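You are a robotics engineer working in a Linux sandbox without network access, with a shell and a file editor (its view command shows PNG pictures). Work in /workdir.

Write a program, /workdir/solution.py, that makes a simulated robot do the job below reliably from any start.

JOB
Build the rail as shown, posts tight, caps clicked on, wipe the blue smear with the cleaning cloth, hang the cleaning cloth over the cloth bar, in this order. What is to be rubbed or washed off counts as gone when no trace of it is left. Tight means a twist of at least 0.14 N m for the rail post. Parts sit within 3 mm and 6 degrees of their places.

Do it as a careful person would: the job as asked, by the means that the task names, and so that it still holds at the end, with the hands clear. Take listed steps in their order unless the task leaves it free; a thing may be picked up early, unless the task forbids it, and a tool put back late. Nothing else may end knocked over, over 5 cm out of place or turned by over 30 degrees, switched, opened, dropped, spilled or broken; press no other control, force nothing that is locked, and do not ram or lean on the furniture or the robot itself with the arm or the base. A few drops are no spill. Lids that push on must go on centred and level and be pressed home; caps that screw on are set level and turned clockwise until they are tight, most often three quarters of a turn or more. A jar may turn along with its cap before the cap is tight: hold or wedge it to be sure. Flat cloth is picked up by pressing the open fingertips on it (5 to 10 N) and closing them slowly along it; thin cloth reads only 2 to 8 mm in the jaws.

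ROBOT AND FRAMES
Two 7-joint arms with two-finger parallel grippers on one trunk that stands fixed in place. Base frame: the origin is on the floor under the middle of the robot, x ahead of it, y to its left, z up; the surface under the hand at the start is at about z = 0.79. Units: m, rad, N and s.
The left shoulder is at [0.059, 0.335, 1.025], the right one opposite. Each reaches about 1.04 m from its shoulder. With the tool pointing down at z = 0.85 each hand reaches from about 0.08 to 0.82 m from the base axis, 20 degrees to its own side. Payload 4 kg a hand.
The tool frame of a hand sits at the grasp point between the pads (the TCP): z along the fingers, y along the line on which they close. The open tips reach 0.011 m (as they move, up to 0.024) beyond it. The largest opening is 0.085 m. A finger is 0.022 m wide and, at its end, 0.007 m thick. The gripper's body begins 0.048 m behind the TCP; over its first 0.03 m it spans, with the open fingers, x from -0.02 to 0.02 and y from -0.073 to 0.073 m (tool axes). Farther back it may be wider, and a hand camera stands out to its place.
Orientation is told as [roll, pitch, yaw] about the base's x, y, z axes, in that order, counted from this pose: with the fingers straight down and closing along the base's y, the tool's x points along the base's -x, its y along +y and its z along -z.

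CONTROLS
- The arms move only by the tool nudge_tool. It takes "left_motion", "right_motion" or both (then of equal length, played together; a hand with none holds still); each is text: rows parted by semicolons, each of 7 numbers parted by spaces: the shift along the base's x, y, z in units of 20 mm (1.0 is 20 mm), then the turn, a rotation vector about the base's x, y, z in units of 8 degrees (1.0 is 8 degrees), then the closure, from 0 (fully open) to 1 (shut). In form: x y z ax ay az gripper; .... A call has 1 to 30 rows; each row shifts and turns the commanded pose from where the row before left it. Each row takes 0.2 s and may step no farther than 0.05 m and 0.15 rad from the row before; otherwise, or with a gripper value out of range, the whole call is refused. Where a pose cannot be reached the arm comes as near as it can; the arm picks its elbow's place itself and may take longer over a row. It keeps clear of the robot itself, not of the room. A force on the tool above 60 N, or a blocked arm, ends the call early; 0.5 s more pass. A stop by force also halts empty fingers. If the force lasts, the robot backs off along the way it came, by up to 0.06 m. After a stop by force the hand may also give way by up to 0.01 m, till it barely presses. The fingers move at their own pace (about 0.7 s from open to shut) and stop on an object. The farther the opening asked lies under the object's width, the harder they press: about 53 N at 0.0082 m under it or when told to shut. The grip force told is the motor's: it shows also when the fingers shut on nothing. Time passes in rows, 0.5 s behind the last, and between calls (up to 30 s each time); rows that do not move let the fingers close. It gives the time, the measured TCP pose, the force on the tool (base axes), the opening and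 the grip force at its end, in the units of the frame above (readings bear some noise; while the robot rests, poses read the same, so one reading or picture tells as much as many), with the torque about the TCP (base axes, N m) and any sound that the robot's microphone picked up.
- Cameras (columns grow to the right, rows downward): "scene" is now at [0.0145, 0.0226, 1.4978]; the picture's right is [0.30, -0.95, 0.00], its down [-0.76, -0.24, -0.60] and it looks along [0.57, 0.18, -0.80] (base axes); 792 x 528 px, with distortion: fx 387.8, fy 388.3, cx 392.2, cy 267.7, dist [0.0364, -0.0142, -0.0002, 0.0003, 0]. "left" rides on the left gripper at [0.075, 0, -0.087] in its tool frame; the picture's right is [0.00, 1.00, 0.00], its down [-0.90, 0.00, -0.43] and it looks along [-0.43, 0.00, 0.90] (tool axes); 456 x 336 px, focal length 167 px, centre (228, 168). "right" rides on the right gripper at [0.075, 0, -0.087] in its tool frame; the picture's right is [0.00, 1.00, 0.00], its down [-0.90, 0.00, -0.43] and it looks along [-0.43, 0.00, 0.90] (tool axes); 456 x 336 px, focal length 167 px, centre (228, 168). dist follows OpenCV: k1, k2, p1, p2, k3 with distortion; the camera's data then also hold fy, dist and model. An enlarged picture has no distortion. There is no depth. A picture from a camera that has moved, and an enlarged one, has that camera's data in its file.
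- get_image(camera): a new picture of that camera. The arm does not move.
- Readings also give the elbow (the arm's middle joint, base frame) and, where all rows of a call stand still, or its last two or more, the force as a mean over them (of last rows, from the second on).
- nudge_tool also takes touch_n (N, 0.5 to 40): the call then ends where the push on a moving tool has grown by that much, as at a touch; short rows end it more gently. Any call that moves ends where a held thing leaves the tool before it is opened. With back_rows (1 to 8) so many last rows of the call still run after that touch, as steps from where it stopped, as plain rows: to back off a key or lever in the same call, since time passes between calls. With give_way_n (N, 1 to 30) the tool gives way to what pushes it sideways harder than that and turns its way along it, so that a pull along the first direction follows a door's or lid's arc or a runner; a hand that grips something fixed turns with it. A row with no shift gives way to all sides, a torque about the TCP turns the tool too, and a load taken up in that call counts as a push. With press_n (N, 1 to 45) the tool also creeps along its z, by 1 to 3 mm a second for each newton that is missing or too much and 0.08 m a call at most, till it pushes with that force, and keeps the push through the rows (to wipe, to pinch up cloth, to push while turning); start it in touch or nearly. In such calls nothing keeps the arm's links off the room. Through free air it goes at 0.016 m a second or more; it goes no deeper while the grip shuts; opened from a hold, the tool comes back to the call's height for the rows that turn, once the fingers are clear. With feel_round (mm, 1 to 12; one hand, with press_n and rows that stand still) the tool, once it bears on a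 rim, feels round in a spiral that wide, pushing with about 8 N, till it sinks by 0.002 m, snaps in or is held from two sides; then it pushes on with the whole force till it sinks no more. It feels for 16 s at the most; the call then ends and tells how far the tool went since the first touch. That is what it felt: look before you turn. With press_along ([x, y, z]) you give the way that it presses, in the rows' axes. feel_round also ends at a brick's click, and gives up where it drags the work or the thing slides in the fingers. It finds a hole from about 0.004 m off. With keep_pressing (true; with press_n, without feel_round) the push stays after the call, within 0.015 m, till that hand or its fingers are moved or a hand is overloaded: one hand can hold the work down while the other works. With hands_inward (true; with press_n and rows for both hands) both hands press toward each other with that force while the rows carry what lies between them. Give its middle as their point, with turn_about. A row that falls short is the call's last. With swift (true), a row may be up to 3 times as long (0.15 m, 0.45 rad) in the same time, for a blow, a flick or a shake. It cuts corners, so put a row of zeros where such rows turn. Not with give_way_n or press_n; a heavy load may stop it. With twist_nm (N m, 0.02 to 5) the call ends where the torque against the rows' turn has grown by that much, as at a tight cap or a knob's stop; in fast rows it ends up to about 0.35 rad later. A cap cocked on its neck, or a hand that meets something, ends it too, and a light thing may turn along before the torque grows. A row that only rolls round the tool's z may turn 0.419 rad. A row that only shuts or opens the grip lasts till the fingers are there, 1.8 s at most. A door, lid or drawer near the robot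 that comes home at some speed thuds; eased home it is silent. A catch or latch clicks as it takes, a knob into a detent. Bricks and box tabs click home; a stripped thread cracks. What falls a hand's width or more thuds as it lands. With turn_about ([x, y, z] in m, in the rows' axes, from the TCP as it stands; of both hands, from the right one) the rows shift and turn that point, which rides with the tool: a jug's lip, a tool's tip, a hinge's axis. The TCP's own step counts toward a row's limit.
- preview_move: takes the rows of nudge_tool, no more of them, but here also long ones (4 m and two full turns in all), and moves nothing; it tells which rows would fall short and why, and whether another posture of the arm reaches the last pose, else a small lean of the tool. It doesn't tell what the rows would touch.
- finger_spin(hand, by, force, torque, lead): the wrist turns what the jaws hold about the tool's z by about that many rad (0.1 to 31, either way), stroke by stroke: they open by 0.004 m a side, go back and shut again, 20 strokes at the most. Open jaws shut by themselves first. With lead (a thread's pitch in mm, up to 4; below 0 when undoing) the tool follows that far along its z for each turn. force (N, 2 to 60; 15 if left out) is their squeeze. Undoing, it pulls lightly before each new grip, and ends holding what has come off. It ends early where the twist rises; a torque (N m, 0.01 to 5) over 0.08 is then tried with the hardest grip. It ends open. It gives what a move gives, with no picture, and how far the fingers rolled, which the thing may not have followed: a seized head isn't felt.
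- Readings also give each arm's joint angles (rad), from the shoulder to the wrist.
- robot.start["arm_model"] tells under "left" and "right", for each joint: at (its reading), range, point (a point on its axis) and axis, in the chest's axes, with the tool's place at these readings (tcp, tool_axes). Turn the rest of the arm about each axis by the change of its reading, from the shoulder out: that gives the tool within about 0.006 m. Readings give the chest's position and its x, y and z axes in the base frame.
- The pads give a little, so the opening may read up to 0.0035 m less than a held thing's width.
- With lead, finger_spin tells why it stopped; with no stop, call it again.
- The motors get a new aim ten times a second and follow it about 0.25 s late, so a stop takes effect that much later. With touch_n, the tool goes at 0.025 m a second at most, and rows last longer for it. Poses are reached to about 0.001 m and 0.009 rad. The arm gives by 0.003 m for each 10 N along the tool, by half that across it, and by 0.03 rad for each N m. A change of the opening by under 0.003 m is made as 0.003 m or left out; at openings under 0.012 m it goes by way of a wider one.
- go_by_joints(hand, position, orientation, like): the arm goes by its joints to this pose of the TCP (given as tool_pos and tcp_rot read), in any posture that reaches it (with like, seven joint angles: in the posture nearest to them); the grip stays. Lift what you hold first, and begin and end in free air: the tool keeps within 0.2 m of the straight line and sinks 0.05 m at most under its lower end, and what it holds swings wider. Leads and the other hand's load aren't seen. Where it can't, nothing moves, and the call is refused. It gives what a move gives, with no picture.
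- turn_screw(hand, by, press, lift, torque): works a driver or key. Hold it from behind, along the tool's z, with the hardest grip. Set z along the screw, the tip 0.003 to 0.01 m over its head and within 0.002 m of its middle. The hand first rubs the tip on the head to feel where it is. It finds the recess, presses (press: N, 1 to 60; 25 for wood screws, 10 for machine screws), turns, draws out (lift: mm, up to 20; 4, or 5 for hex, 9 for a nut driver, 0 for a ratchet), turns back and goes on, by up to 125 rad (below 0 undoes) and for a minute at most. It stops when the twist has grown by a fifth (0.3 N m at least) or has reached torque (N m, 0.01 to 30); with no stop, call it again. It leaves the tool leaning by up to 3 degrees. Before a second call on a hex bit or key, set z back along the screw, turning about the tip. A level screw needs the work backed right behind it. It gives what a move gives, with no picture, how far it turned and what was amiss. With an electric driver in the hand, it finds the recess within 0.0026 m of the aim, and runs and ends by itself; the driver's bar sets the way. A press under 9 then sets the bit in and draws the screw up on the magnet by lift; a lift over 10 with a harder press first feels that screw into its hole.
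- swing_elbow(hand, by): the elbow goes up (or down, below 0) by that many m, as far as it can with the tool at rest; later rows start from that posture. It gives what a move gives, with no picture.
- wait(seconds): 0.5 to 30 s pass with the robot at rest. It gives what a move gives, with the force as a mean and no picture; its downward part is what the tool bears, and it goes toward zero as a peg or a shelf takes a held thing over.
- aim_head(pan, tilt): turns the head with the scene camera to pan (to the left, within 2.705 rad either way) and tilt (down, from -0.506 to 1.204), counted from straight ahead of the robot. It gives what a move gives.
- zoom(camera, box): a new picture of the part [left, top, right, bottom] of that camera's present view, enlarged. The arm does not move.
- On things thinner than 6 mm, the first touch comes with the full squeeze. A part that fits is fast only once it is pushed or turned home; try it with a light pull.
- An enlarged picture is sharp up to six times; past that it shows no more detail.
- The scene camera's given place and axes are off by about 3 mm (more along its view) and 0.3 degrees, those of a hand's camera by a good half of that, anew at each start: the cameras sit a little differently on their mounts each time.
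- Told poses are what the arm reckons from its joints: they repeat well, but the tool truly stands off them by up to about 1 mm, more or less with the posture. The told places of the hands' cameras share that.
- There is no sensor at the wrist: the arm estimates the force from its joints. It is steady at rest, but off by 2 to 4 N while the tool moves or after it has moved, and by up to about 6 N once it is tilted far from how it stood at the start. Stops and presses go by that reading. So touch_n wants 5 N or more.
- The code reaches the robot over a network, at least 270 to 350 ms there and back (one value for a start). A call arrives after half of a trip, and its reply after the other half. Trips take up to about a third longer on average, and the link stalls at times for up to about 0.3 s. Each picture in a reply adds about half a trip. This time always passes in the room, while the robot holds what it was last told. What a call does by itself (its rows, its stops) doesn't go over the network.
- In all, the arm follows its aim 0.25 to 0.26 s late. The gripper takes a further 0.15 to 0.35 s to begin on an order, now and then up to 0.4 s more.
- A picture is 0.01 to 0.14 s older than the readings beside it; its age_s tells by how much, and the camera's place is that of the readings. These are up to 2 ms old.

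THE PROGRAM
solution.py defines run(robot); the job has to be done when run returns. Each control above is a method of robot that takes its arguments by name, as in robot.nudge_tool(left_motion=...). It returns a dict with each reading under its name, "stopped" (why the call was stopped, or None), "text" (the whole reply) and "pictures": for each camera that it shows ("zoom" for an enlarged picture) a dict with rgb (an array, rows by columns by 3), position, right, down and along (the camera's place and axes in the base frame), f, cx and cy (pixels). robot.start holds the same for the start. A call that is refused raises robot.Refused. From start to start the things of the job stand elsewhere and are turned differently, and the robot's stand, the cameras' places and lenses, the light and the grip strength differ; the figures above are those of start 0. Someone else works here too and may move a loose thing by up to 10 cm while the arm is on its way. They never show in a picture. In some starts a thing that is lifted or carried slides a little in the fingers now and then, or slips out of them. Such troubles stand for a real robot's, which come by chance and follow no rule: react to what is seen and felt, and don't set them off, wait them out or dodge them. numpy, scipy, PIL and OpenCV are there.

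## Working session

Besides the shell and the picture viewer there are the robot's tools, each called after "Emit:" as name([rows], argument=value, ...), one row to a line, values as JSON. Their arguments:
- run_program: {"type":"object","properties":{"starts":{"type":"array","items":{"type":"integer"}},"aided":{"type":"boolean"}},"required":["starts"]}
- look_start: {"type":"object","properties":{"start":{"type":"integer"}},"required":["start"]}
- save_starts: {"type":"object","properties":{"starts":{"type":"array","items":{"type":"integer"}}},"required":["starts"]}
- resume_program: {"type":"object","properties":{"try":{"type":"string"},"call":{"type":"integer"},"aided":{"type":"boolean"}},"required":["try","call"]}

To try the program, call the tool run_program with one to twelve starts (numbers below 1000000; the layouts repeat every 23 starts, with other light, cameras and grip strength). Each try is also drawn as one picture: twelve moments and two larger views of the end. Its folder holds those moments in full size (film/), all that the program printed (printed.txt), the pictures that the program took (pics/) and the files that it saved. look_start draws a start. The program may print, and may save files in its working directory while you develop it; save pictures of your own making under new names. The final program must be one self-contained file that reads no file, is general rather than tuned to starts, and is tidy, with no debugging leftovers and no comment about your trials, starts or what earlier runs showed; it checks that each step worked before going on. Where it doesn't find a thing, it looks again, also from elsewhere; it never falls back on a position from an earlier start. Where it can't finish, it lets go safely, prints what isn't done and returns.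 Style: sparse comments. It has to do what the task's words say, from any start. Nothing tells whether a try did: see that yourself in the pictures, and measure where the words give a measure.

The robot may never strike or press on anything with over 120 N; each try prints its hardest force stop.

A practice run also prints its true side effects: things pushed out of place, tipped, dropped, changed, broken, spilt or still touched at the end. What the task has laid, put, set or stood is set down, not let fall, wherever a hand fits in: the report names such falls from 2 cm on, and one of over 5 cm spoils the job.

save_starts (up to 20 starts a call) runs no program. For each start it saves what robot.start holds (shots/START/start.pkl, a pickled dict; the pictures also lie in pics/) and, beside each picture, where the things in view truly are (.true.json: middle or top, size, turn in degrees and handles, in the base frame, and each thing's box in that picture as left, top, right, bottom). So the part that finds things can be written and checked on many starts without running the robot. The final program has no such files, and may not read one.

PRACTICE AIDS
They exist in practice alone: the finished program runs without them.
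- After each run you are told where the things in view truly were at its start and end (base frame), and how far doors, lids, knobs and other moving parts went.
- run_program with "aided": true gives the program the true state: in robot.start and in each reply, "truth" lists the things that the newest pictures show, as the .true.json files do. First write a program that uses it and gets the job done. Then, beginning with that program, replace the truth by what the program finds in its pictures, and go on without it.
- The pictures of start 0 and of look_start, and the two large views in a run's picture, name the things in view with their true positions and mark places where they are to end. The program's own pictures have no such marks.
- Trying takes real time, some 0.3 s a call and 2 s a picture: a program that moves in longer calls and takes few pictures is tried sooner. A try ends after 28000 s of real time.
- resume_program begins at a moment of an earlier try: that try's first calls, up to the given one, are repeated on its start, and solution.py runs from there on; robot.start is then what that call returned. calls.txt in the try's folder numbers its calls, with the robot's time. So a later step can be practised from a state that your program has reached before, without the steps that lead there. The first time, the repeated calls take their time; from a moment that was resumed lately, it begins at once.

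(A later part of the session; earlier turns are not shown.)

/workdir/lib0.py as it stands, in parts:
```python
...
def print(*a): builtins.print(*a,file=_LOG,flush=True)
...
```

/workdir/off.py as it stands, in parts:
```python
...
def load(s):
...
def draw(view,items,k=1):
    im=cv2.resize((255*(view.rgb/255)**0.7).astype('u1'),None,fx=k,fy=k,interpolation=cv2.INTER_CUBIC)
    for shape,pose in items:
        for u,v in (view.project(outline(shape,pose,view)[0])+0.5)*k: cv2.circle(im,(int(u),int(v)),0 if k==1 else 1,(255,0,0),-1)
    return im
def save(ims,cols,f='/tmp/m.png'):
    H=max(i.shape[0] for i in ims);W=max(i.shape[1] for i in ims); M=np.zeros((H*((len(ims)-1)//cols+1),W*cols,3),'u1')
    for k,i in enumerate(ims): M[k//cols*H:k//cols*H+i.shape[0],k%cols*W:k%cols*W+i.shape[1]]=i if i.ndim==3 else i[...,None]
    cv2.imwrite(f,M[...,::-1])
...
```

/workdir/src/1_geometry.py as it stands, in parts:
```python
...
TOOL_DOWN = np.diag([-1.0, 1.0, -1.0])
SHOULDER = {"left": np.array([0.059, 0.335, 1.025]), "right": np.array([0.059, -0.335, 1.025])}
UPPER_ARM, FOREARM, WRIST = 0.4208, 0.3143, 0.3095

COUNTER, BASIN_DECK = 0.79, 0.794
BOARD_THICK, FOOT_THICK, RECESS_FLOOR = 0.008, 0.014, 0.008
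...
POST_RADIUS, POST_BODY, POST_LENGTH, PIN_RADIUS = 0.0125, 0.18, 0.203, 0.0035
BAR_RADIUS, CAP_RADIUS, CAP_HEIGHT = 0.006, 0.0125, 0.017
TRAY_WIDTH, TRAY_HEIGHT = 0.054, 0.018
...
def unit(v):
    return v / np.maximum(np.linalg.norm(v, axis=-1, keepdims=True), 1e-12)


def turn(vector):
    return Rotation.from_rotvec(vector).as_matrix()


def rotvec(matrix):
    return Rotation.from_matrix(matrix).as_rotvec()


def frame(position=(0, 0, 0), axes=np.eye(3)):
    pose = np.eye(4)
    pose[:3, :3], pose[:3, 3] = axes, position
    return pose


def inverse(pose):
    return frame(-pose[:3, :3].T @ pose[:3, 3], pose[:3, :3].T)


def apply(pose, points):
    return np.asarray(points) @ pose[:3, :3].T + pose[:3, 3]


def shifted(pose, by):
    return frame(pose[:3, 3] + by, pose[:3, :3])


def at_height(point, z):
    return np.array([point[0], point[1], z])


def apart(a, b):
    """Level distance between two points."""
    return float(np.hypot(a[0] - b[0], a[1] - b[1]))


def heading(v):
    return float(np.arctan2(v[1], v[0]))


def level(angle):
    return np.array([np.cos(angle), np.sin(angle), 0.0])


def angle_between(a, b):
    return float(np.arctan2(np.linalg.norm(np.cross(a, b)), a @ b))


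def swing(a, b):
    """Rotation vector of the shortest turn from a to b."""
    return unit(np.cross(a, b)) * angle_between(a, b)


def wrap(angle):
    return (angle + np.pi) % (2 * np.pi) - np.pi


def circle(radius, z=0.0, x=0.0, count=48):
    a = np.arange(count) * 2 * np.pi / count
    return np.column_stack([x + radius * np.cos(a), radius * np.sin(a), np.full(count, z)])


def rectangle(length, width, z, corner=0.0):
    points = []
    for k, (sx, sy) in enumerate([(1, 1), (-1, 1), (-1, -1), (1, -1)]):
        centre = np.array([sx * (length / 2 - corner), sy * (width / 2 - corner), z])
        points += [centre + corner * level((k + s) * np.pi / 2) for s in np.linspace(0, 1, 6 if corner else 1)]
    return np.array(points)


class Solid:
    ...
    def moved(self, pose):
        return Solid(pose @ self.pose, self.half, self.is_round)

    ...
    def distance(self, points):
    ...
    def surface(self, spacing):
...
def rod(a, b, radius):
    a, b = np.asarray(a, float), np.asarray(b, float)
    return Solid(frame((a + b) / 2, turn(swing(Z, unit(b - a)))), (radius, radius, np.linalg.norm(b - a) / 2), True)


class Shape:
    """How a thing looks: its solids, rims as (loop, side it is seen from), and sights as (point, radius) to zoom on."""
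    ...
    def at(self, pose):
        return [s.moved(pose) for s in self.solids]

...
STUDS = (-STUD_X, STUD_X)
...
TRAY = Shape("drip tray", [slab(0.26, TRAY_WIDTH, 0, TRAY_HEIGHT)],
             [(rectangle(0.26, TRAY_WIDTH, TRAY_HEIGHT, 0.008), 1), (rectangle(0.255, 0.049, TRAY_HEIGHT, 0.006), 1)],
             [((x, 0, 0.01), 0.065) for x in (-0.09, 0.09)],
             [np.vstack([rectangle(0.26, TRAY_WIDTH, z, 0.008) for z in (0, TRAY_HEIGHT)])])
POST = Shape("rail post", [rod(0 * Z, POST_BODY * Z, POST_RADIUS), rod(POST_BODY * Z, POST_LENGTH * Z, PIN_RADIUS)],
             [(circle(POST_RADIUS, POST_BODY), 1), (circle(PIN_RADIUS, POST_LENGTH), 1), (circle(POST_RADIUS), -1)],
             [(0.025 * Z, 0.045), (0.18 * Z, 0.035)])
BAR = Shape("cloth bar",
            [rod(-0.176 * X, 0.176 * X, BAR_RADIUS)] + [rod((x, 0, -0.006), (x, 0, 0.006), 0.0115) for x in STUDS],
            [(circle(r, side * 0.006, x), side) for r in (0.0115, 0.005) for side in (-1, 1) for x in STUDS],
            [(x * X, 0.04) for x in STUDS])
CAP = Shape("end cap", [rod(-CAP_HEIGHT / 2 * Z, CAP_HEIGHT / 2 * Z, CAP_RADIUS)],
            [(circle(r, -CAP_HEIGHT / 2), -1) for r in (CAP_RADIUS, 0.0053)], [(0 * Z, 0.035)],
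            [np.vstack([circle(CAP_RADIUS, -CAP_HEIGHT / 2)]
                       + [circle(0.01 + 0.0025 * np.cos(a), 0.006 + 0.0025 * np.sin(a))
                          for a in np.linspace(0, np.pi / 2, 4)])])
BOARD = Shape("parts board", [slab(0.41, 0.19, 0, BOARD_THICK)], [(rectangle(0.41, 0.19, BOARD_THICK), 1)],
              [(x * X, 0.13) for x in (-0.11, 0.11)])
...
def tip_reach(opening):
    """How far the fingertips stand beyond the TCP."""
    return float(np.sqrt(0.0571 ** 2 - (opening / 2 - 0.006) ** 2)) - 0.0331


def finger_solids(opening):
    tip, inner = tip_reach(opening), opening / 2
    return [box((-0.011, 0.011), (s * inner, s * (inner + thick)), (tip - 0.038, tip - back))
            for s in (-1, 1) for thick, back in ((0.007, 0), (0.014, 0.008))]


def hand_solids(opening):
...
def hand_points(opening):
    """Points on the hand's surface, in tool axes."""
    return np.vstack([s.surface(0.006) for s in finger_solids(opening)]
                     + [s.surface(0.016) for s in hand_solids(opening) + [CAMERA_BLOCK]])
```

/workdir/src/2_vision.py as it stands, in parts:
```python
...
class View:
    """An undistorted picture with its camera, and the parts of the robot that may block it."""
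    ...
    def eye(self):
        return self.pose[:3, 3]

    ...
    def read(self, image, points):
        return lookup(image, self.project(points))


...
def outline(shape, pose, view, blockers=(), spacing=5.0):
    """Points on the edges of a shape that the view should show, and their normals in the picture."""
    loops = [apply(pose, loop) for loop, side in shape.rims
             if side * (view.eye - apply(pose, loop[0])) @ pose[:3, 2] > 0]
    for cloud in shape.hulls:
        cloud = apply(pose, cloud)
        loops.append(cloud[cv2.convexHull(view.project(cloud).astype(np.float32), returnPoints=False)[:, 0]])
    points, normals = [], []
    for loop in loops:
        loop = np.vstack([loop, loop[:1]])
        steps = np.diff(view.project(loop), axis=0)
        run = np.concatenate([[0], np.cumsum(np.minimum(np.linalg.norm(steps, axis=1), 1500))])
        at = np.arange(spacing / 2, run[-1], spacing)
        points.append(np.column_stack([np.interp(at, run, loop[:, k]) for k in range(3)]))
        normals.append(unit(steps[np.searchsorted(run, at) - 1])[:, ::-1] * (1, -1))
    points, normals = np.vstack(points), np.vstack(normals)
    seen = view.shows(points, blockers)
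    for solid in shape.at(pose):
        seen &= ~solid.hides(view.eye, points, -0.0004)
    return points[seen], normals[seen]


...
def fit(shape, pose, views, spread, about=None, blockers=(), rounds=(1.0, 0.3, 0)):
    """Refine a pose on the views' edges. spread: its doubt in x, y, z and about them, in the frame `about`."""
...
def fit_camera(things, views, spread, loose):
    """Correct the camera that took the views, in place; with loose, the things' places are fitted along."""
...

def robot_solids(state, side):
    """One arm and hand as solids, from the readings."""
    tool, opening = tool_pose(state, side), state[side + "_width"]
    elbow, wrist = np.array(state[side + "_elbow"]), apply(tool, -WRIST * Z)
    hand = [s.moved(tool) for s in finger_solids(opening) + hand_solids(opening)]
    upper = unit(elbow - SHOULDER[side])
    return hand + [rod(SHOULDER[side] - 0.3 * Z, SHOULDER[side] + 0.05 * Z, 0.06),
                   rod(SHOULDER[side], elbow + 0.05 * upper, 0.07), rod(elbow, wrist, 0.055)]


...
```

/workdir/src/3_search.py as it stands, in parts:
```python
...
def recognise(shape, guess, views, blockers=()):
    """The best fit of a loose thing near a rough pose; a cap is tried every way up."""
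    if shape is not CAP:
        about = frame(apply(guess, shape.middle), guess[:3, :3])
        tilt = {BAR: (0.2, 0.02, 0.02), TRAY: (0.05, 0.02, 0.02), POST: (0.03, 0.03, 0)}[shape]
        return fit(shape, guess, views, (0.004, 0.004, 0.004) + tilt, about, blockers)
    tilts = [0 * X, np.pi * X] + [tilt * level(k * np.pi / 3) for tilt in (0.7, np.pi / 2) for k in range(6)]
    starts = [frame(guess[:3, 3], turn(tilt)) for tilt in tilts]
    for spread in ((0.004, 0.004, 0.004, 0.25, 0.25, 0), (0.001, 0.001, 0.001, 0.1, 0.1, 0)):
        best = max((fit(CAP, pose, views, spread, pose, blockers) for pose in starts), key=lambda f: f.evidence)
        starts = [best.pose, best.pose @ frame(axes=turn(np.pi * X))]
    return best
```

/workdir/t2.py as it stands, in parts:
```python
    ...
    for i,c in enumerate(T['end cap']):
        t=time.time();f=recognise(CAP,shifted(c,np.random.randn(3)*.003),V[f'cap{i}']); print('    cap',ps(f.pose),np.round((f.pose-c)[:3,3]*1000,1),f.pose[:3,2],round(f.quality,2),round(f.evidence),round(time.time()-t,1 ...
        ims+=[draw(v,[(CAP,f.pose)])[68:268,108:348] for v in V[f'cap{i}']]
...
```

View /tmp/m.png

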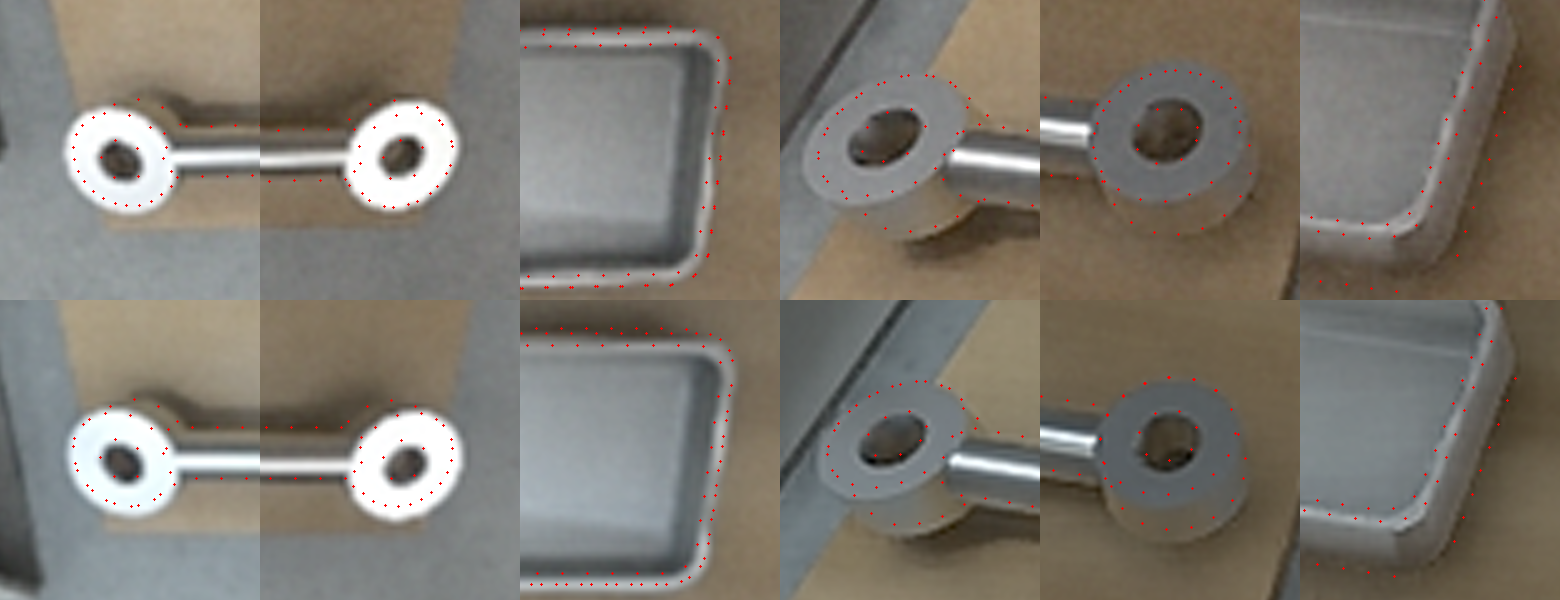

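```bash
cd /workdir && python3 - <<'E'
s=open('src/1_geometry.py').read()
s=s.replace("rod((x, 0, -0.006), (x, 0, 0.006), 0.0115)","rod((x, 0, -0.006), (x, 0, 0.006), EYE_RADIUS)").replace("for r in (0.0115, 0.005)","for r in (EYE_RADIUS, 0.005)")
s=s.replace("BAR_RADIUS, CAP_RADIUS, CAP_HEIGHT = 0.006,","BAR_RADIUS, EYE_RADIUS, CAP_RADIUS, CAP_HEIGHT = 0.006, 0.0125,")
s=s.replace(""",
             [np.vstack([rectangle(0.26, TRAY_WIDTH, z, 0.008) for z in (0, TRAY_HEIGHT)])])""",", hulls=[])")
s=s.replace("[(circle(r, -CAP_HEIGHT / 2), -1) for r in (CAP_RADIUS, 0.0053)], [(0 * Z, 0.035)],","[], [(0 * Z, 0.035)],")
s=s.replace('BOARD = Shape(','CAP_HOLE = Shape("cap\'s hole", CAP.solids, [(circle(0.0053, -CAP_HEIGHT / 2), -1)], [], hulls=[])\nBOARD = Shape(')
open('src/1_geometry.py','w').write(s)
s=open('src/2_vision.py').read()
s=s.replace("    points, normals = [], []\n","    points, normals = [np.zeros((0, 3))], [np.zeros((0, 2))]\n")
s=s.replace("if side * (view.eye - apply(pose, loop[0])) @ pose[:3, 2] > 0]","if side * unit(view.eye - apply(pose, loop[0])) @ pose[:3, 2] > 0.15]")
open('src/2_vision.py','w').write(s)
s=open('src/3_search.py').read()
a=s.index("    tilts = [0 * X")
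s=s[:a]+'''    tilts = [0 * X] + [tilt * level(k * np.pi / 3) for tilt in (0.6, 1.4) for k in range(6)]
    starts = [frame(guess[:3, 3], turn(tilt)) for tilt in tilts]
    rough = max((fit(CAP, pose, views, (0.004, 0.004, 0.004, 0.25, 0.25, 0), pose, blockers) for pose in starts),
                key=lambda found: found.evidence).pose
    ends = [fit(CAP, pose, views, (0.001, 0.001, 0.001, 0.08, 0.08, 0), pose, blockers)
            for pose in (rough, rough @ frame(axes=turn(np.pi * X)))]
    recognise.ends = [(f.evidence, fit(CAP_HOLE, f.pose, views, (0.0004, 0.0004, 0, 0, 0, 0), f.pose, blockers).evidence) for f in ends]
    return max(ends, key=lambda found: found.evidence + 2 * fit(
        CAP_HOLE, found.pose, views, (0.0004, 0.0004, 0, 0, 0, 0), found.pose, blockers).evidence)
'''
open('src/3_search.py','w').write(s)
E
sed -i 's/round(f.evidence),round/np.round(recognise.ends).ravel(),round/' t2.py; python3 t2.py | grep "cap \[\|bar\|tray"
```

```text
   drip tray 1:0.53 470:0.50 650:0.19 626:0.19 680:0.27 0.6 0.4
   cloth bar 4:0.30 91:0.28 29:0.29 88:0.21 151:0.21 77:0.25 1.9 0.6
    cap [498.  552.8 801.6] yaw 72.50 tilt 85.3 [ 1.  -0.2 -0.4] [ 0.9858 -0.1466  0.0821] 0.66 [50.  5. 43.  0.] 0.7
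    cap [494.5 426.1 801.7] yaw -4.87 tilt 29.1 [ 0.5  0.1 -1.3] [0.4866 0.0187 0.8734] 0.69 [54.  0. 52. -7.] 0.8
   drip tray 1:0.57 366:0.50 586:0.29 638:0.29 377:0.31 0.7 0.4
   cloth bar 2:0.28 138:0.22 367:0.29 3:0.27 150:0.20 75:0.22 2.2 0.7
    cap [333.9 567.6 799. ] yaw 0.18 tilt 3.2 [-1.1  0.6  1. ] [0.0544 0.0154 0.9984] 0.83 [64.  0. 72. -8.] 0.8
    cap [507.8 624.8 806.7] yaw -0.03 tilt 1.3 [-1.2  0.8  0.7] [ 0.0208 -0.007   0.9998] 0.76 [ 56.   0.  70. -10.] 0.7
   drip tray 1:0.56 487:0.57 395:0.21 680:0.27 657:0.19 0.6 0.4
   cloth bar 6:0.45 371:0.29 28:0.30 65:0.23 30:0.24 9:0.22 2.1 0.7
    cap [444.6 419.7 799.2] yaw -0.04 tilt 1.5 [-0.4 -1.3  1.2] [0.026  0.0029 0.9997] 0.44 [ 32.   0.  46. -10.] 0.9
    cap [370.9 145.1 801. ] yaw 0.66 tilt 156.6 [-0.1  0.1 -2. ] [-0.001   0.3971 -0.9178] 0.66 [43.  0. 59. -5.] 0.9
   drip tray 1:0.48 464:0.50 683:0.28 270:0.36 639:0.21 0.8 0.4
   cloth bar 2:0.25 372:0.36 35:0.28 146:0.21 161:0.19 10:0.23 2.0 0.6
    cap [561.3 525.2 803.2] yaw 75.83 tilt 88.7 [-0.7 -0.8  1.2] [ 0.9788 -0.2035  0.023 ] 0.64 [48.  6. 44.  0.] 0.7
    cap [531.5 381.  807.6] yaw -0.02 tilt 2.4 [-0.5 -1.   1.6] [0.0185 0.0366 0.9992] 0.67 [ 48.   0.  55. -10.] 0.8
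   drip tray 2:0.52 459:0.56 512:0.65 224:0.29 324:0.27 0.7 0.3
   cloth bar 2:0.43 369:0.34 359:0.30 92:0.25 378:0.32 10:0.22 2.0 0.5
    cap [492.5 417.5 803.1] yaw -5.13 tilt 30.4 [0.5 0.5 0.1] [0.5066 0.0022 0.8622] 0.71 [55.  0. 56. -7.] 0.7
    cap [451.7  69.7 800. ] yaw 0.00 tilt 179.3 [-0.3 -0.3  2. ] [-0.0094  0.0066 -0.9999] 0.73 [59.  0. 75. 34.] 0.8
```

```bash
cd /workdir && python3 - <<'E'
s=open('src/3_search.py').read()
a=s.index("    recognise.ends")
s=s[:a]+'''    return max(ends, key=lambda end: fit(CAP_HOLE, end.pose, views, (0.0005,) * 3 + (0,) * 3, None, blockers).evidence)
'''
open('src/3_search.py','w').write(s)
E
cat > t3.py <<'E'
from off import *
D=[]
for s in (1,4,14,18,11):
    V,T,cor=load(s)
    P,q=fit_camera([(FOOT,T['rail foot'][0])],V['cal'],np.array([.002]*3+[.004]*3),True)
    for i,c in enumerate(T['end cap']): D.append((V[f'cap{i}'],recognise(CAP,c,V[f'cap{i}']).pose,c))
def cap(r,h,f,rt): return Shape('c',CAP.solids,[],[],[np.vstack([circle(r,-h/2)]+[circle(rt-f+f*np.cos(a),h/2-f+f*np.sin(a)) for a in np.linspace(0,np.pi/2,4)])])
for p in [(.0125,h,f,.0125) for h in(.017,.018,.019) for f in (.001,.002,.003)]+[(.012,.018,.002,.012),(.013,.018,.002,.013),(.0125,.018,.002,.012),(.012,.018,.002,.0125)]:
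    S=cap(*p); S.solids=[rod(-.008*Z,.006*Z,.011)]; F=[fit(S,q,v,(.001,.001,.001,.05,.05,0),q) for v,q,c in D]
    print(p,round(np.mean([f.evidence for f in F]),1),np.round([(f.pose-c)[2,3]*1000 for f,(v,q,c) in zip(F,D)],1),[round(np.degrees(angle_between(f.pose[:3,2],Z))) for f in F])
save([draw(D[k][0][j],[(CAP,D[k][1])],3)[330:680,500:860] for k in (0,2,6) for j in range(3)],3)
E
python3 t3.py
```

```text
(0.0125, 0.017, 0.001, 0.0125) 49.4 [-1.2 -1.7  0.8 -0.1  0.9 -1.4  0.6  1.1 -0.4  1.5] [96, 30, 3, 1, 1, 22, 89, 2, 32, 179]
(0.0125, 0.017, 0.002, 0.0125) 58.4 [-0.9 -1.3  0.6  0.2  1.3 -0.9  0.9  0.9 -0.1  1.5] [96, 29, 3, 1, 2, 22, 88, 2, 31, 179]
(0.0125, 0.017, 0.003, 0.0125) 66.2 [-0.8 -1.   0.9  0.7  1.5 -0.4  1.2  1.3  0.4  1.3] [97, 28, 3, 1, 1, 23, 89, 2, 29, 179]
(0.0125, 0.018, 0.001, 0.0125) 41.6 [-1.4 -2.5  1.3 -0.6  0.7 -1.8 -0.3 -0.4 -1.2  1. ] [95, 27, 3, 1, 1, 22, 91, 3, 29, 179]
(0.0125, 0.018, 0.002, 0.0125) 47.1 [-1.  -2.   1.2 -0.   1.1 -1.3 -0.1  0.7 -0.5  1.1] [95, 27, 3, 1, 2, 22, 91, 2, 33, 179]
(0.0125, 0.018, 0.003, 0.0125) 54.4 [-0.8 -1.3  0.8  0.5  1.5 -0.7  0.4  1.1 -0.1  1.2] [95, 30, 2, 1, 2, 22, 87, 2, 32, 179]
(0.0125, 0.019, 0.001, 0.0125) 37.6 [-1.3 -2.8  1.7 -1.3  0.4 -2.   1.3  2.2 -0.9  0.5] [94, 28, 4, 2, 1, 24, 88, 2, 29, 179]
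(0.0125, 0.019, 0.002, 0.0125) 40.7 [-1.  -2.4 -0.5 -0.7  0.9 -1.6  1.3 -0.2 -0.8  0.6] [94, 27, 3, 1, 1, 22, 88, 4, 29, 179]
(0.0125, 0.019, 0.003, 0.0125) 45.5 [-1.5 -2.   0.6  0.   1.3 -1.1  1.2  0.4 -0.7  0.7] [95, 27, 3, 1, 2, 22, 88, 2, 28, 179]
(0.012, 0.018, 0.002, 0.012) 61.6 [-0.6 -0.9  0.7  0.6  1.2 -0.3  0.7  1.1  0.4  1.7] [94, 30, 2, 1, 1, 23, 91, 2, 31, 178]
(0.013, 0.018, 0.002, 0.013) 16.1 [-1.4 -3.   1.2 -1.   0.9 -2.5  0.3  0.6 -0.2  0.7] [95, 28, 2, 2, 1, 21, 91, 3, 32, 179]
(0.0125, 0.018, 0.002, 0.012) 58.0 [-0.7 -1.3  1.2  0.9  1.7 -0.3  0.4  1.5 -0.1  0.9] [95, 30, 1, 1, 2, 22, 91, 1, 31, 179]
(0.012, 0.018, 0.002, 0.0125) 58.9 [-0.9 -1.4  0.1 -0.2  0.8 -1.2  0.2  0.4 -0.1  2.2] [95, 31, 2, 0, 0, 23, 91, 2, 32, 178]
```

View /tmp/m.png

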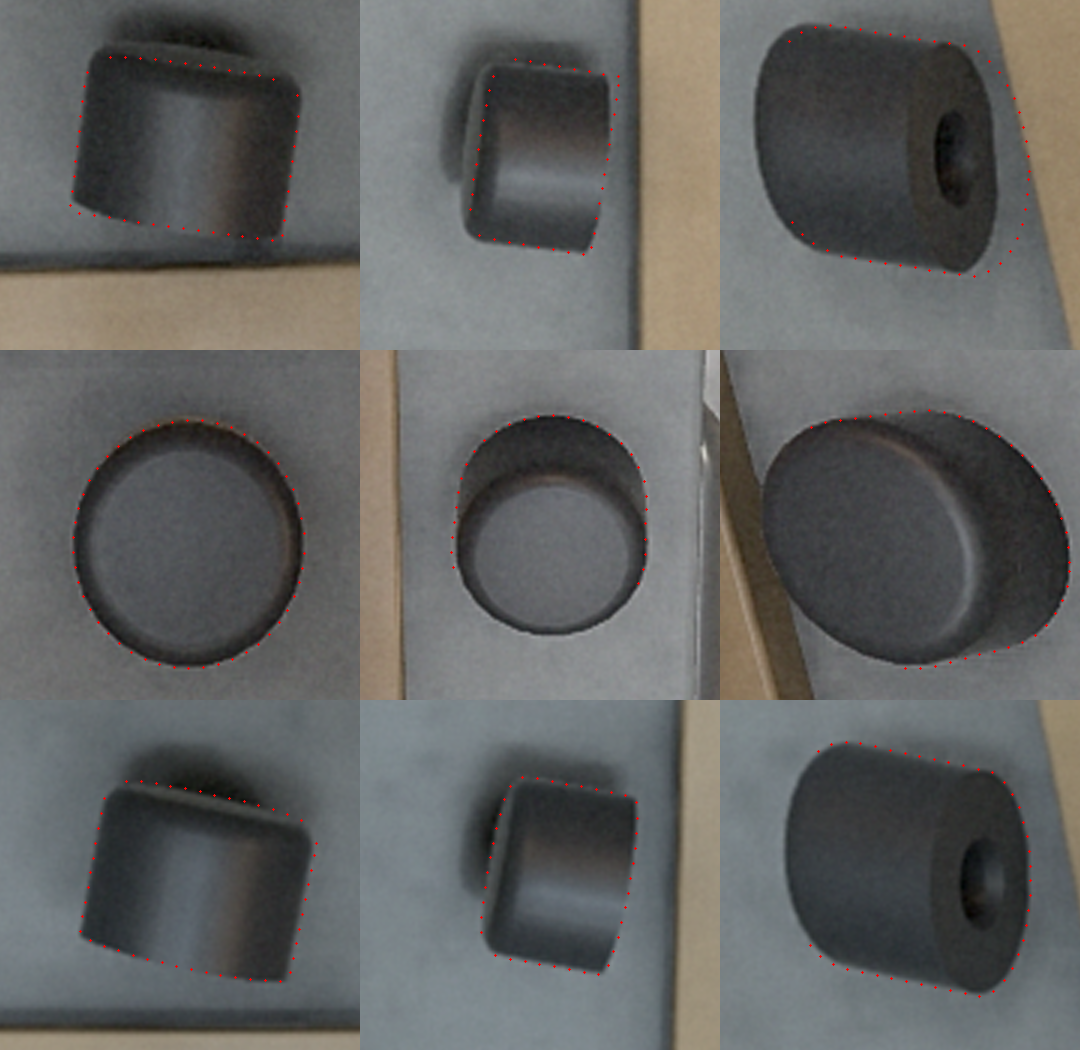

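```bash
cd /workdir && python3 - <<'E'
s=open('src/2_vision.py').read()
s=s.replace("    for solid in shape.at(pose):\n        seen &=","    for solid in shape.at(pose) if len(shape.solids) > 1 else ():\n        seen &=")
open('src/2_vision.py','w').write(s)
s=open('t3.py').read()
a=s.index('for p in [');b=s.index('    S=cap')
s=s[:a]+"for p in [(r,h,f,r) for r in (.012,.01225,.0125) for h in(.016,.0165,.017) for f in (.002,.003)]:\n"+s[b:]
open('t3.py','w').write(s)
E
python3 t3.py
```

```text
(0.012, 0.016, 0.002, 0.012) 50.0 [ 0.4 -0.3  0.7  0.8  1.8  0.2  1.9  1.1  0.9  2.1] [87, 28, 4, 1, 1, 23, 90, 2, 29, 179]
(0.012, 0.016, 0.003, 0.012) 39.7 [-0.1  0.1  0.   1.1  1.8  0.9  1.4  1.2  1.5  2.4] [86, 29, 3, 1, 1, 23, 89, 2, 30, 178]
(0.012, 0.0165, 0.002, 0.012) 57.2 [-0.1 -0.6  0.7  0.7  1.6 -0.   1.8  1.1  0.7  1.9] [85, 28, 3, 1, 1, 23, 90, 2, 29, 179]
(0.012, 0.0165, 0.003, 0.012) 45.2 [ 0.1 -0.1  0.6  0.9  2.   0.6  2.   1.3  1.1  2.1] [85, 29, 4, 2, 1, 23, 90, 2, 29, 179]
(0.012, 0.017, 0.002, 0.012) 64.0 [-0.3 -0.7  0.6  0.6  1.4 -0.1  1.2  1.1  0.6  1.9] [85, 28, 3, 1, 0, 23, 89, 2, 29, 179]
(0.012, 0.017, 0.003, 0.012) 53.7 [-0.1 -0.5  0.8  0.9  1.8  0.3  1.5  1.4  0.9  1.8] [85, 28, 4, 1, 1, 23, 89, 2, 29, 179]
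(0.01225, 0.016, 0.002, 0.01225) 70.0 [ 0.2 -0.7  0.6  0.6  1.3 -0.3  1.8  1.   0.6  1.8] [87, 27, 3, 1, 1, 23, 90, 2, 28, 179]
(0.01225, 0.016, 0.003, 0.01225) 58.0 [ 0.1 -0.1  0.8  0.9  1.9  0.1  1.6  1.4  1.   1.8] [86, 28, 3, 1, 1, 24, 90, 3, 28, 180]
(0.01225, 0.0165, 0.002, 0.01225) 74.9 [-0.3 -0.8  0.5  0.5  1.2 -0.4  1.1  1.   0.6  1.7] [85, 27, 3, 1, 1, 23, 88, 2, 29, 179]
(0.01225, 0.0165, 0.003, 0.01225) 66.6 [-0.1 -0.5  0.9  0.9  1.7  0.   1.3  1.4  0.8  1.6] [85, 27, 3, 1, 1, 24, 88, 2, 28, 180]
(0.01225, 0.017, 0.002, 0.01225) 74.7 [-0.5 -0.9  0.5  0.4  1.1 -0.6  1.   0.9  0.4  1.7] [85, 28, 2, 1, 1, 23, 88, 2, 29, 179]
(0.01225, 0.017, 0.003, 0.01225) 73.6 [-0.2 -0.6  0.9  0.9  1.6 -0.1  1.3  1.3  0.7  1.5] [85, 28, 3, 1, 1, 23, 89, 2, 29, 179]
(0.0125, 0.016, 0.002, 0.0125) 68.6 [-0.2 -1.   0.5  0.2  1.2 -0.7  1.7  0.8  0.4  1.7] [85, 27, 3, 0, 2, 23, 90, 2, 28, 179]
(0.0125, 0.016, 0.003, 0.0125) 67.0 [ 0.1 -0.7  0.8  0.7  1.6 -0.3  1.9  1.3  0.7  1.5] [86, 26, 3, 1, 1, 23, 90, 2, 27, 180]
(0.0125, 0.0165, 0.002, 0.0125) 67.1 [-0.6 -1.1  0.4  0.2  1.1 -0.8  1.   0.7  0.2  1.6] [85, 28, 3, 0, 2, 22, 88, 2, 29, 179]
(0.0125, 0.0165, 0.003, 0.0125) 70.5 [-0.3 -0.8  0.8  0.6  1.5 -0.4  1.3  1.2  0.6  1.4] [85, 27, 3, 0, 1, 23, 88, 2, 28, 180]
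(0.0125, 0.017, 0.002, 0.0125) 60.1 [-0.7 -1.3  0.4  0.1  1.  -1.   0.8  0.6  0.   1.5] [85, 29, 2, 0, 2, 22, 88, 2, 30, 179]
(0.0125, 0.017, 0.003, 0.0125) 69.4 [-0.4 -0.9  0.7  0.5  1.4 -0.5  1.2  1.1  0.4  1.3] [85, 28, 3, 0, 1, 22, 88, 2, 29, 179]
```

```bash
cd /workdir && python3 - <<'E'
s=open('src/1_geometry.py').read()
s=s.replace("0.006, 0.0125, 0.0125, 0.017","0.006, 0.0125, 0.0123, 0.0168").replace("0.01 + 0.0025 * np.cos(a), 0.006 + 0.0025 * np.sin(a)","0.01 + 0.0023 * np.cos(a), 0.0061 + 0.0023 * np.sin(a)")
s=s.replace("COUNTER, BASIN_DECK","FULL_OPENING = 0.085\n\nCOUNTER, BASIN_DECK",1).replace("0.3095\n\nFULL","0.3095\nFULL")
open('src/1_geometry.py','w').write(s)
s=open('src/2_vision.py').read()
s=s[:s.index('\n\ndef robot_solids')]
open('src/2_vision.py','w').write(s)
E
cat > src/4_robot.py <<'E'


# ---------------------------------------------------------------- the robot

class Setback(Exception):
    """A step did not go as planned and has to be taken up afresh."""


def attitude(facing, lean=0.0):
    """Tool axes with the camera's side turned to `facing`, and the wrist leaning away from that side."""
    return turn(facing * Z) @ turn(-lean * Y) @ np.diag([1.0, -1.0, -1.0])


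def bearing_from(side, point):
    return heading(np.asarray(point) - SHOULDER[side])


def posture(side, pose):
    """Stretch, forearm twist, wrist bend and tool roll of the elbow-up arm at a tool pose."""
    reach = apply(pose, -WRIST * Z) - SHOULDER[side]
    stretch, along = np.linalg.norm(reach), unit(reach)
    elbow_axis = unit(np.cross(Z, along))
    cosine = np.clip((UPPER_ARM ** 2 + stretch ** 2 - FOREARM ** 2) / (2 * UPPER_ARM * stretch), -1, 1)
    forearm = unit(reach - UPPER_ARM * (cosine * along + np.sqrt(1 - cosine ** 2) * np.cross(along, elbow_axis)))
    hinge = unit(np.cross(forearm, pose[:3, 2]))
    roll = np.arctan2(pose[:3, 0] @ hinge, -pose[:3, 1] @ hinge)
    return stretch, angle_between(hinge, elbow_axis), angle_between(forearm, pose[:3, 2]), roll


def strain(side, pose):
    """0 where the arm is at ease, 1 where one of its joints comes near its limit."""
    stretch, twist, bend, roll = posture(side, pose)
    return max(0.0, (stretch - 0.62) / 0.095, (0.36 - stretch) / 0.09, (twist - 1.2) / 0.9, (bend - 1.6) / 0.35,
               (0.7 - bend) / 0.45, (abs(roll) - 1.7) / 1.15) ** 2


def route(side, waypoints, step, first_roll=None):
    """Poses along the waypoints, turning the way that keeps the last joint inside its range."""
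    keys = []
    for pose in waypoints:
        tilt = swing(-Z, pose[:3, 2])
        roll = posture(side, pose)[3] if keys or first_roll is None else first_roll
        about = bearing_from(side, apply(pose, -WRIST * Z)) + roll
        keys.append(np.array([*pose[:3, 3], *tilt, about + wrap(heading(turn(-tilt) @ pose[:3, 0]) - about)]))
    poses = waypoints[:1]
    for a, b in zip(keys, keys[1:]):
        count = int(max(np.linalg.norm((b - a)[:3]) / step, np.linalg.norm((b - a)[3:]) / 0.12)) + 1
        poses += [frame(key[:3], turn(key[3:6]) @ attitude(key[6])) for key in np.linspace(a, b, count + 1)[1:]]
    return poses


class Hand:
    def __init__(self, rig, side):
        self.rig, self.side = rig, side
        self.closure = 0.0
        self.part = self.hold = None

    def reading(self, name):
        return np.asarray(self.rig.state[f"{self.side}_{name}"], float)

    @property
    def pose(self):
        axes = Rotation.from_euler("xyz", self.reading("tcp_rot")).as_matrix() @ TOOL_DOWN
        return frame(self.reading("tool_pos"), axes)

    @property
    def opening(self):
        return float(np.clip(self.reading("width"), 0, FULL_OPENING))

    def solids(self):
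        tool, elbow, shoulder = self.pose, self.reading("elbow"), SHOULDER[self.side]
        arm = [rod(shoulder - 0.3 * Z, shoulder + 0.05 * Z, 0.06), rod(elbow, apply(tool, -WRIST * Z), 0.055),
               rod(shoulder, elbow + 0.05 * unit(elbow - shoulder), 0.07)]
        return arm + [s.moved(tool) for s in finger_solids(self.opening) + hand_solids(self.opening)]

    def upright(self, position, roll=0.0, lean=0.0):
        return frame(position, attitude(bearing_from(self.side, position) + roll, lean))

    def route(self, waypoints, step):
        roll = self.reading("joint angles")[6] * (-1 if self.side == "left" else 1)
        return route(self.side, [self.pose] + list(waypoints), step, roll)

    def nudge(self, steps, **options):
        """Play (shift, turn) steps; tells whether they ended at the touch asked for."""
        for k in range(0, len(steps), 30):
            rows = [[*np.divide(shift, 0.02), *np.degrees(twist) / 8, self.closure] for shift, twist in steps[k:k + 30]]
            motion = "; ".join(" ".join(f"{value:.5f}" for value in row) for row in rows)
            stopped = self.rig.call("nudge_tool", **{f"{self.side}_motion": motion}, **options)["stopped"]
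            if stopped and "touch_n" in options and "touch" in stopped:
                return True
            if stopped:
                raise Setback(stopped)
        return False

    def follow(self, *waypoints, step=0.03, **options):
        poses = self.route(waypoints, step)
        steps = [(b[:3, 3] - a[:3, 3], rotvec(b[:3, :3] @ a[:3, :3].T)) for a, b in zip(poses, poses[1:])]
        return self.nudge(steps, **options)

    def move(self, *waypoints, step=0.03):
        self.follow(*waypoints, step=step)
        for allowed in (0.003, 0.008):
            miss = inverse(self.pose) @ waypoints[-1]
            if np.linalg.norm(miss[:3, 3]) + 0.1 * np.linalg.norm(rotvec(miss[:3, :3])) < allowed:
                return
            self.follow(waypoints[-1], step=0.01)
        raise Setback(f"the {self.side} hand did not get where it was sent")

    def shift(self, by, step=0.01, **options):
        count = int(np.linalg.norm(by) / step) + 1
        return self.nudge([(np.divide(by, count), 0 * Z)] * count, **options)

    def stand(self, rows=1, **options):
        self.nudge([(0 * Z, 0 * Z)] * rows, **options)

    def settle(self, goal, points=(0 * Z,)):
        """Trim the pose till the given points of the tool stand over the places that the goal gives them."""
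        for allowed in np.linspace(0.0003, 0.0006, 7):
            miss = apply(goal, points) - apply(self.pose, points)
            twist = rotvec(goal[:3, :3] @ self.pose[:3, :3].T)
            if np.abs(miss * (1, 1, 0.3)).max() < allowed and np.linalg.norm(twist) < 0.015:
                return
            if len(points) == 1 and np.linalg.norm(twist) < 0.01:
                twist = 0 * Z
            lever = self.pose[:3, :3] @ np.mean(points, 0)
            self.nudge([(0.7 * (miss.mean(0) - np.cross(twist, lever)), 0.7 * twist)])

    def open_to(self, opening):
        closure = float(np.clip(1 - opening / FULL_OPENING, 0, 1))
        if closure != self.closure:
            self.closure = closure
            self.stand()


class Rig:
    """The robot: its latest readings, its hands and its cameras."""

    def __init__(self, robot):
        self.robot, self.state, self.snaps = robot, dict(robot.start), 0
        self.hands = {side: Hand(self, side) for side in SHOULDER}
        self.lenses, self.mounts, self.corrections = {}, {}, {}
        for camera in ("scene", "left", "right"):
            self.corrections[camera] = np.eye(4)
            self.learn(camera)

    def call(self, name, **arguments):
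        try:
            reply = getattr(self.robot, name)(**arguments)
        except self.robot.Refused as refusal:
            raise Setback(f"{name} was refused: {refusal}") from None
        self.state.update(reply)
        self.snaps += any("heard" in line and ("snap" in line or "click" in line) for line in reply["text"].split("\n"))
        return reply

    def carrier(self, camera):
        return self.hands[camera].pose if camera in self.hands else np.eye(4)

    def learn(self, camera):
        self.lenses[camera] = View(self.call("get_image", camera=camera)["pictures"][camera], np.eye(4), ())
        self.mounts[camera] = inverse(self.carrier(camera)) @ self.lenses[camera].told

    def aim_head(self, pan, tilt):
        self.call("aim_head", pan=pan, tilt=tilt)
        self.learn("scene")

    def look(self, camera, point, radius):
        """A list with an enlarged view of the space round a point, or an empty one where the camera can't see it."""
        lens, pose = self.lenses[camera], self.carrier(camera) @ self.mounts[camera]
        blockers = [solid for hand in self.hands.values() for solid in hand.solids()]
        local = apply(inverse(pose), point)
        if local[2] < 0.03:
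            return []
        size = np.array(lens.rgb.shape[1::-1], float)
        centre = lens.centre + lens.f * local[:2] / local[2]
        if (centre < 0).any() or (centre > size).any():
            return []
        half = size * np.clip(lens.f[1] * radius * np.linalg.norm(local) / local[2] ** 2 / size[1], 1 / 12, 1 / 2)
        centre = np.clip(centre, half, size - half)
        corners = np.clip([centre - half, centre + half], 0, size).ravel().tolist()
        return [View(self.call("zoom", camera=camera, box=corners)["pictures"]["zoom"], self.corrections[camera], blockers)]

    def watch(self, camera, shape, pose):
        return [view for point, radius in shape.sights for view in self.look(camera, apply(pose, point), radius)]
E
cat > src/5_planning.py <<'E'


# ---------------------------------------------------------------- planning

# How a part is handled: its width in the jaws and the opening to ask for, its long axis, the places to grip with
# their costs, how far the tips reach past them, the points that meet its seat, and how far it slides onto that.
Handling = namedtuple("Handling", "width squeeze axis spots depth mouths entry")
HANDLING = {
    TRAY: Handling(TRAY_WIDTH, TRAY_WIDTH - 0.004, X, [((x, 0, 0.014), 25 * abs(x)) for x in np.linspace(-0.09, 0.09, 7)],
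                   0.0055, [-0.13 * X, 0.13 * X], FOOT_THICK - RECESS_FLOOR),
    POST: Handling(2 * POST_RADIUS, 0.0, Z, [(0.16 * Z, 0.0), (0.135 * Z, 0.1)], 0.01, [0 * Z], 0.009),
    BAR: Handling(2 * BAR_RADIUS, 0.0, X, [(x * X, 60 * abs(x)) for x in np.linspace(-0.04, 0.04, 5)],
                  0.012, [(x, 0, -0.006) for x in STUDS], POST_LENGTH - POST_BODY),
    CAP: Handling(2 * CAP_RADIUS, 0.0, Z, [(0 * Z, 0.0)], 0.0055, [-CAP_HEIGHT / 2 * Z], 0.009),
}
LEANS = (0.0, 0.2, 0.4, 0.6, 0.8, 0.95, -0.3, -0.55)
FACINGS = np.arange(24) * np.pi / 12
JAW_PLAY = 0.016
LOOK_HEIGHT = 1.09


def clearance(obstacles, points):
    middle = (points.min(0) + points.max(0)) / 2
    reach = np.linalg.norm(points.max(0) - middle) + 0.03
    return min([0.03] + [s.distance(points).min() for s in obstacles if s.distance(middle) < reach])


def crowding(obstacles, pose, opening):
    """A cost for how little the hand may be off sideways before it meets something."""
    points = apply(pose, hand_points(round(opening, 3)))
    gap = clearance(obstacles, points)
    if gap > 0.01 or gap < 0.0012:
        return 0.0 if gap > 0.01 else np.inf
    for slack, cost in ((0.009, 0.0), (0.004, 0.7), (0.0015, 2.0)):
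        if all(clearance(obstacles, points + slack * way) > 0.0012 for way in (X, -X, Y, -Y)):
            return cost
    return np.inf


def cheapest(options, extra):
    """The (cost, option) with the least cost once the extra, which is slow to work out, is added."""
    best = (np.inf, None)
    for cost, option in sorted(options, key=lambda pair: pair[0]):
        if cost >= best[0]:
            break
        best = min(best, (cost + extra(option), option), key=lambda pair: pair[0])
    return best


def effort(side, *poses):
    """A cost for working at these tool poses; infinite where the arm can't."""
    worst = max(strain(side, pose) for pose in poses)
    return np.inf if worst > 1 else 1.5 * worst + 0.1 * abs(posture(side, poses[0])[3])


def lean_of(pose):
    return angle_between(pose[:3, 2], -Z)


def tilt_of(pose):
    return angle_between(pose[:3, 2], Z)


def backed_off(shape, grip):
    return shifted(grip, -grip[:3, 2] * (0.07 if shape is POST else 0.05))


def grips(shape, pose):
    """(cost, tool pose) for closing the jaws level across a part."""
    how = HANDLING[shape]
    axis = pose[:3, :3] @ how.axis
    if abs(axis[2]) > 0.99:
        facings = [(facing, 0.0) for facing in FACINGS]
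    else:
        skews = (0.0, -0.3, 0.3) if shape is CAP else (0.0,)
        facings = [(heading(axis) + half + skew, 3 * abs(skew)) for half in (0, np.pi) for skew in skews]
    for (facing, skew_cost), lean, (spot, spot_cost), share in itertools.product(facings, LEANS, how.spots, (1, 0.65, 0.3)):
        axes = attitude(facing, lean)
        position = apply(pose, spot) + axes[:, 2] * (share * how.depth - tip_reach(how.width))
        yield skew_cost + spot_cost + abs(lean) + 3 * (1 - share), frame(position, axes)


def twins(shape, pose):
    """The poses in which a part looks the same."""
    if shape is BAR:
        return [pose @ frame(axes=turn(np.pi * axis)) for axis in (0 * X, X, Y, Z)]
    return [pose @ frame(axes=turn(angle * Z)) for angle in ((0, np.pi) if shape is TRAY else FACINGS)]


def nearest_twin(shape, pose, like):
    if shape in (POST, CAP):
        return frame(pose[:3, 3], turn(swing(like[:3, 2], pose[:3, 2])) @ like[:3, :3])
    return max(twins(shape, pose), key=lambda twin: np.trace(twin[:3, :3].T @ like[:3, :3]))


def plan_transfer(side, shape, pose, goals, obstacles):
    """The cost and the (grip, release) tool poses that best take a part to one of the (cost, pose) goals."""
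    opening, chosen = HANDLING[shape].width + JAW_PLAY, {}

    def extra(grip):
        cost = crowding(obstacles, grip, opening) + crowding(obstacles, backed_off(shape, grip), opening)
        body = apply(grip, hand_points(round(opening, 3)))
        if cost == np.inf or clearance(shape.at(pose), body) < 0.002:
            return np.inf
        releases = [(goal_cost, goal @ inverse(pose) @ grip) for goal_cost, goal in goals]
        options = [(goal_cost + effort(side, release, shifted(release, 0.045 * Z))
                    + 0.15 * abs(posture(side, release)[3] - posture(side, grip)[3]), release)
                   for goal_cost, release in releases if lean_of(release) < 1.65]
        release_cost, chosen[id(grip)] = cheapest(options, lambda release: crowding(obstacles, release, opening))
        return cost + release_cost + crowding(obstacles, grip, opening - JAW_PLAY)

    options = [(cost + effort(side, grip, backed_off(shape, grip)), grip) for cost, grip in grips(shape, pose)]
    cost, grip = cheapest(options, extra)
    return cost, grip, chosen.get(id(grip))


def plan_route(hand, goal, obstacles, is_over_counter):
    """Waypoints that take a hand to a goal clear of the obstacles; a part is carried low, over the counter."""
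    start, body = hand.pose, hand_points(round(hand.opening, 2))
    if hand.part:
        body = np.vstack([body] + [solid.surface(0.008) for solid in hand.part.shape.at(hand.hold)])
    ends = [(pose[:3, 3], clearance(obstacles, apply(pose, body))) for pose in (start, goal)]
    most_strain = max(1.15, strain(hand.side, start) + 0.1)

    def raised(pose, z):
        return shifted(pose, max(z - pose[2, 3], 0) * Z)

    def cost(waypoints):
        path = np.array([pose[:3, 3] for pose in [start] + waypoints])
        legs = np.diff(path, axis=0)
        total = np.linalg.norm(legs, axis=1).sum() + 0.01 * len(waypoints)
        if hand.part:
            total += 25 * np.linalg.norm(legs[:, :2], axis=1) @ (path[:-1, 2] + legs[:, 2] / 2 - path[:, 2].min())
            total += sum(not is_over_counter(point) for point in path)
        return total

    def blocked(waypoints, margin):
        poses = hand.route(waypoints, 0.015)
        for k in np.argsort(np.arange(len(poses)) * 0.618 % 1):
            needed = min([margin] + [gap - 0.003 + 0.2 * apart(poses[k][:3, 3], end) for end, gap in ends])
            if clearance(obstacles, apply(poses[k], body)) < needed or strain(hand.side, poses[k]) > most_strain:
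                return np.inf
        return 0.0

    options = [[goal]]
    for z in min(start[2, 3], goal[2, 3]) + np.array([0, 0.025, 0.06, 0.12, 0.18, 0.24, 0.3]):
        options.append([raised(start, z), raised(goal, z), goal])
        for radius, way in itertools.product((0.06, 0.11, 0.18), FACINGS[::3]):
            via = frame(at_height(goal[:3, 3] + radius * level(way), z), goal[:3, :3])
            options.append([raised(start, z), via, raised(via, goal[2, 3]), raised(goal, z), goal])
            options.append([raised(start, z), shifted(raised(start, z), radius * level(way)), raised(goal, z), goal])
    options = [(cost(waypoints), waypoints) for waypoints in options]
    for margin in (0.016, 0.004):
        waypoints = cheapest(options, lambda option: blocked(option, margin))[1]
        if waypoints:
            return waypoints
    raise Setback(f"the {hand.side} hand finds no free way")
E
```

```text
(no output)
```

```bash
cd /workdir && cat $(find runs -name log.txt) | grep -o "[0-9.]* [a-z][^[]*\[[^]]*\]$" | cut -d' ' -f2- | sed 's/[0-9.]\+/N/g' | sort | uniq -c | sort -rn | cut -c1-330 | head -40; grep -h "finger_spin" -r runs/*/calls.txt | head -5
```

```text
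    281 w N N None []
     10 w N N stopped in row N (right hand): the force on the tool changed by as much as was asked; the commanded pose now lies on the row's line, as far along as the tool got ["stopped in row N (right hand): the force on the tool changed by as much as was asked; the commanded pose now lies on the row's line, as far along as the
      4 w N N stopped in row N (left hand): the force on the tool changed by as much as was asked; the commanded pose now lies on the row's line, as far along as the tool got ["stopped in row N (left hand): the force on the tool changed by as much as was asked; the commanded pose now lies on the row's line, as far along as the t
      4 q [-N, N, N, N, -N, N, N]
      2 w N N None ['left hand out of reach, approached as far as the arm can: row N (row N: joint N at its end (N is at the shoulder); short by N m and N rad)']
      2 q [N, N, N, N, -N, N, N]
      1 w N N the twist at the wrist rose to the torque asked for ['fingers rolled: N', 'strokes: N', 'stopped: the twist at the wrist rose to the torque asked for']
      1 w N N stopped in row N (left hand): the held thing left the tool; the commanded pose is now the measured one ['stopped in row N (left hand): the held thing left the tool; the commanded pose is now the measured one']
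      1 w N N None ['heard: snap']
      1 w N N None ['fingers rolled: N', 'strokes: N']
      1 q [N, N, -N, N, N, N, -N]
      1 q [-N, N, -N, N, N, N, N]
      1 q [-N, N, -N, N, N, N, -N]
      1 q [-N, N, -N, N, -N, N, N]
      1 q [-N, -N, -N, N, N, N, -N]
      1 position: [-N, N, N]
      1 pan, tilt: [N, N]
      1 joints allow a turn about the tool's z of: [N, -N]
      1 force: [-N, -N, N]
      1 force: [-N, -N, -N]
      1 angles: [N, N, -N, N, N, N, -N]
      1 angles: [-N, -N, -N, N, -N, N, N]
40 142.2 s finger_spin
43 196.2 s finger_spin
40 142.2 s finger_spin
43 196.2 s finger_spin
69 311.5 s finger_spin
```

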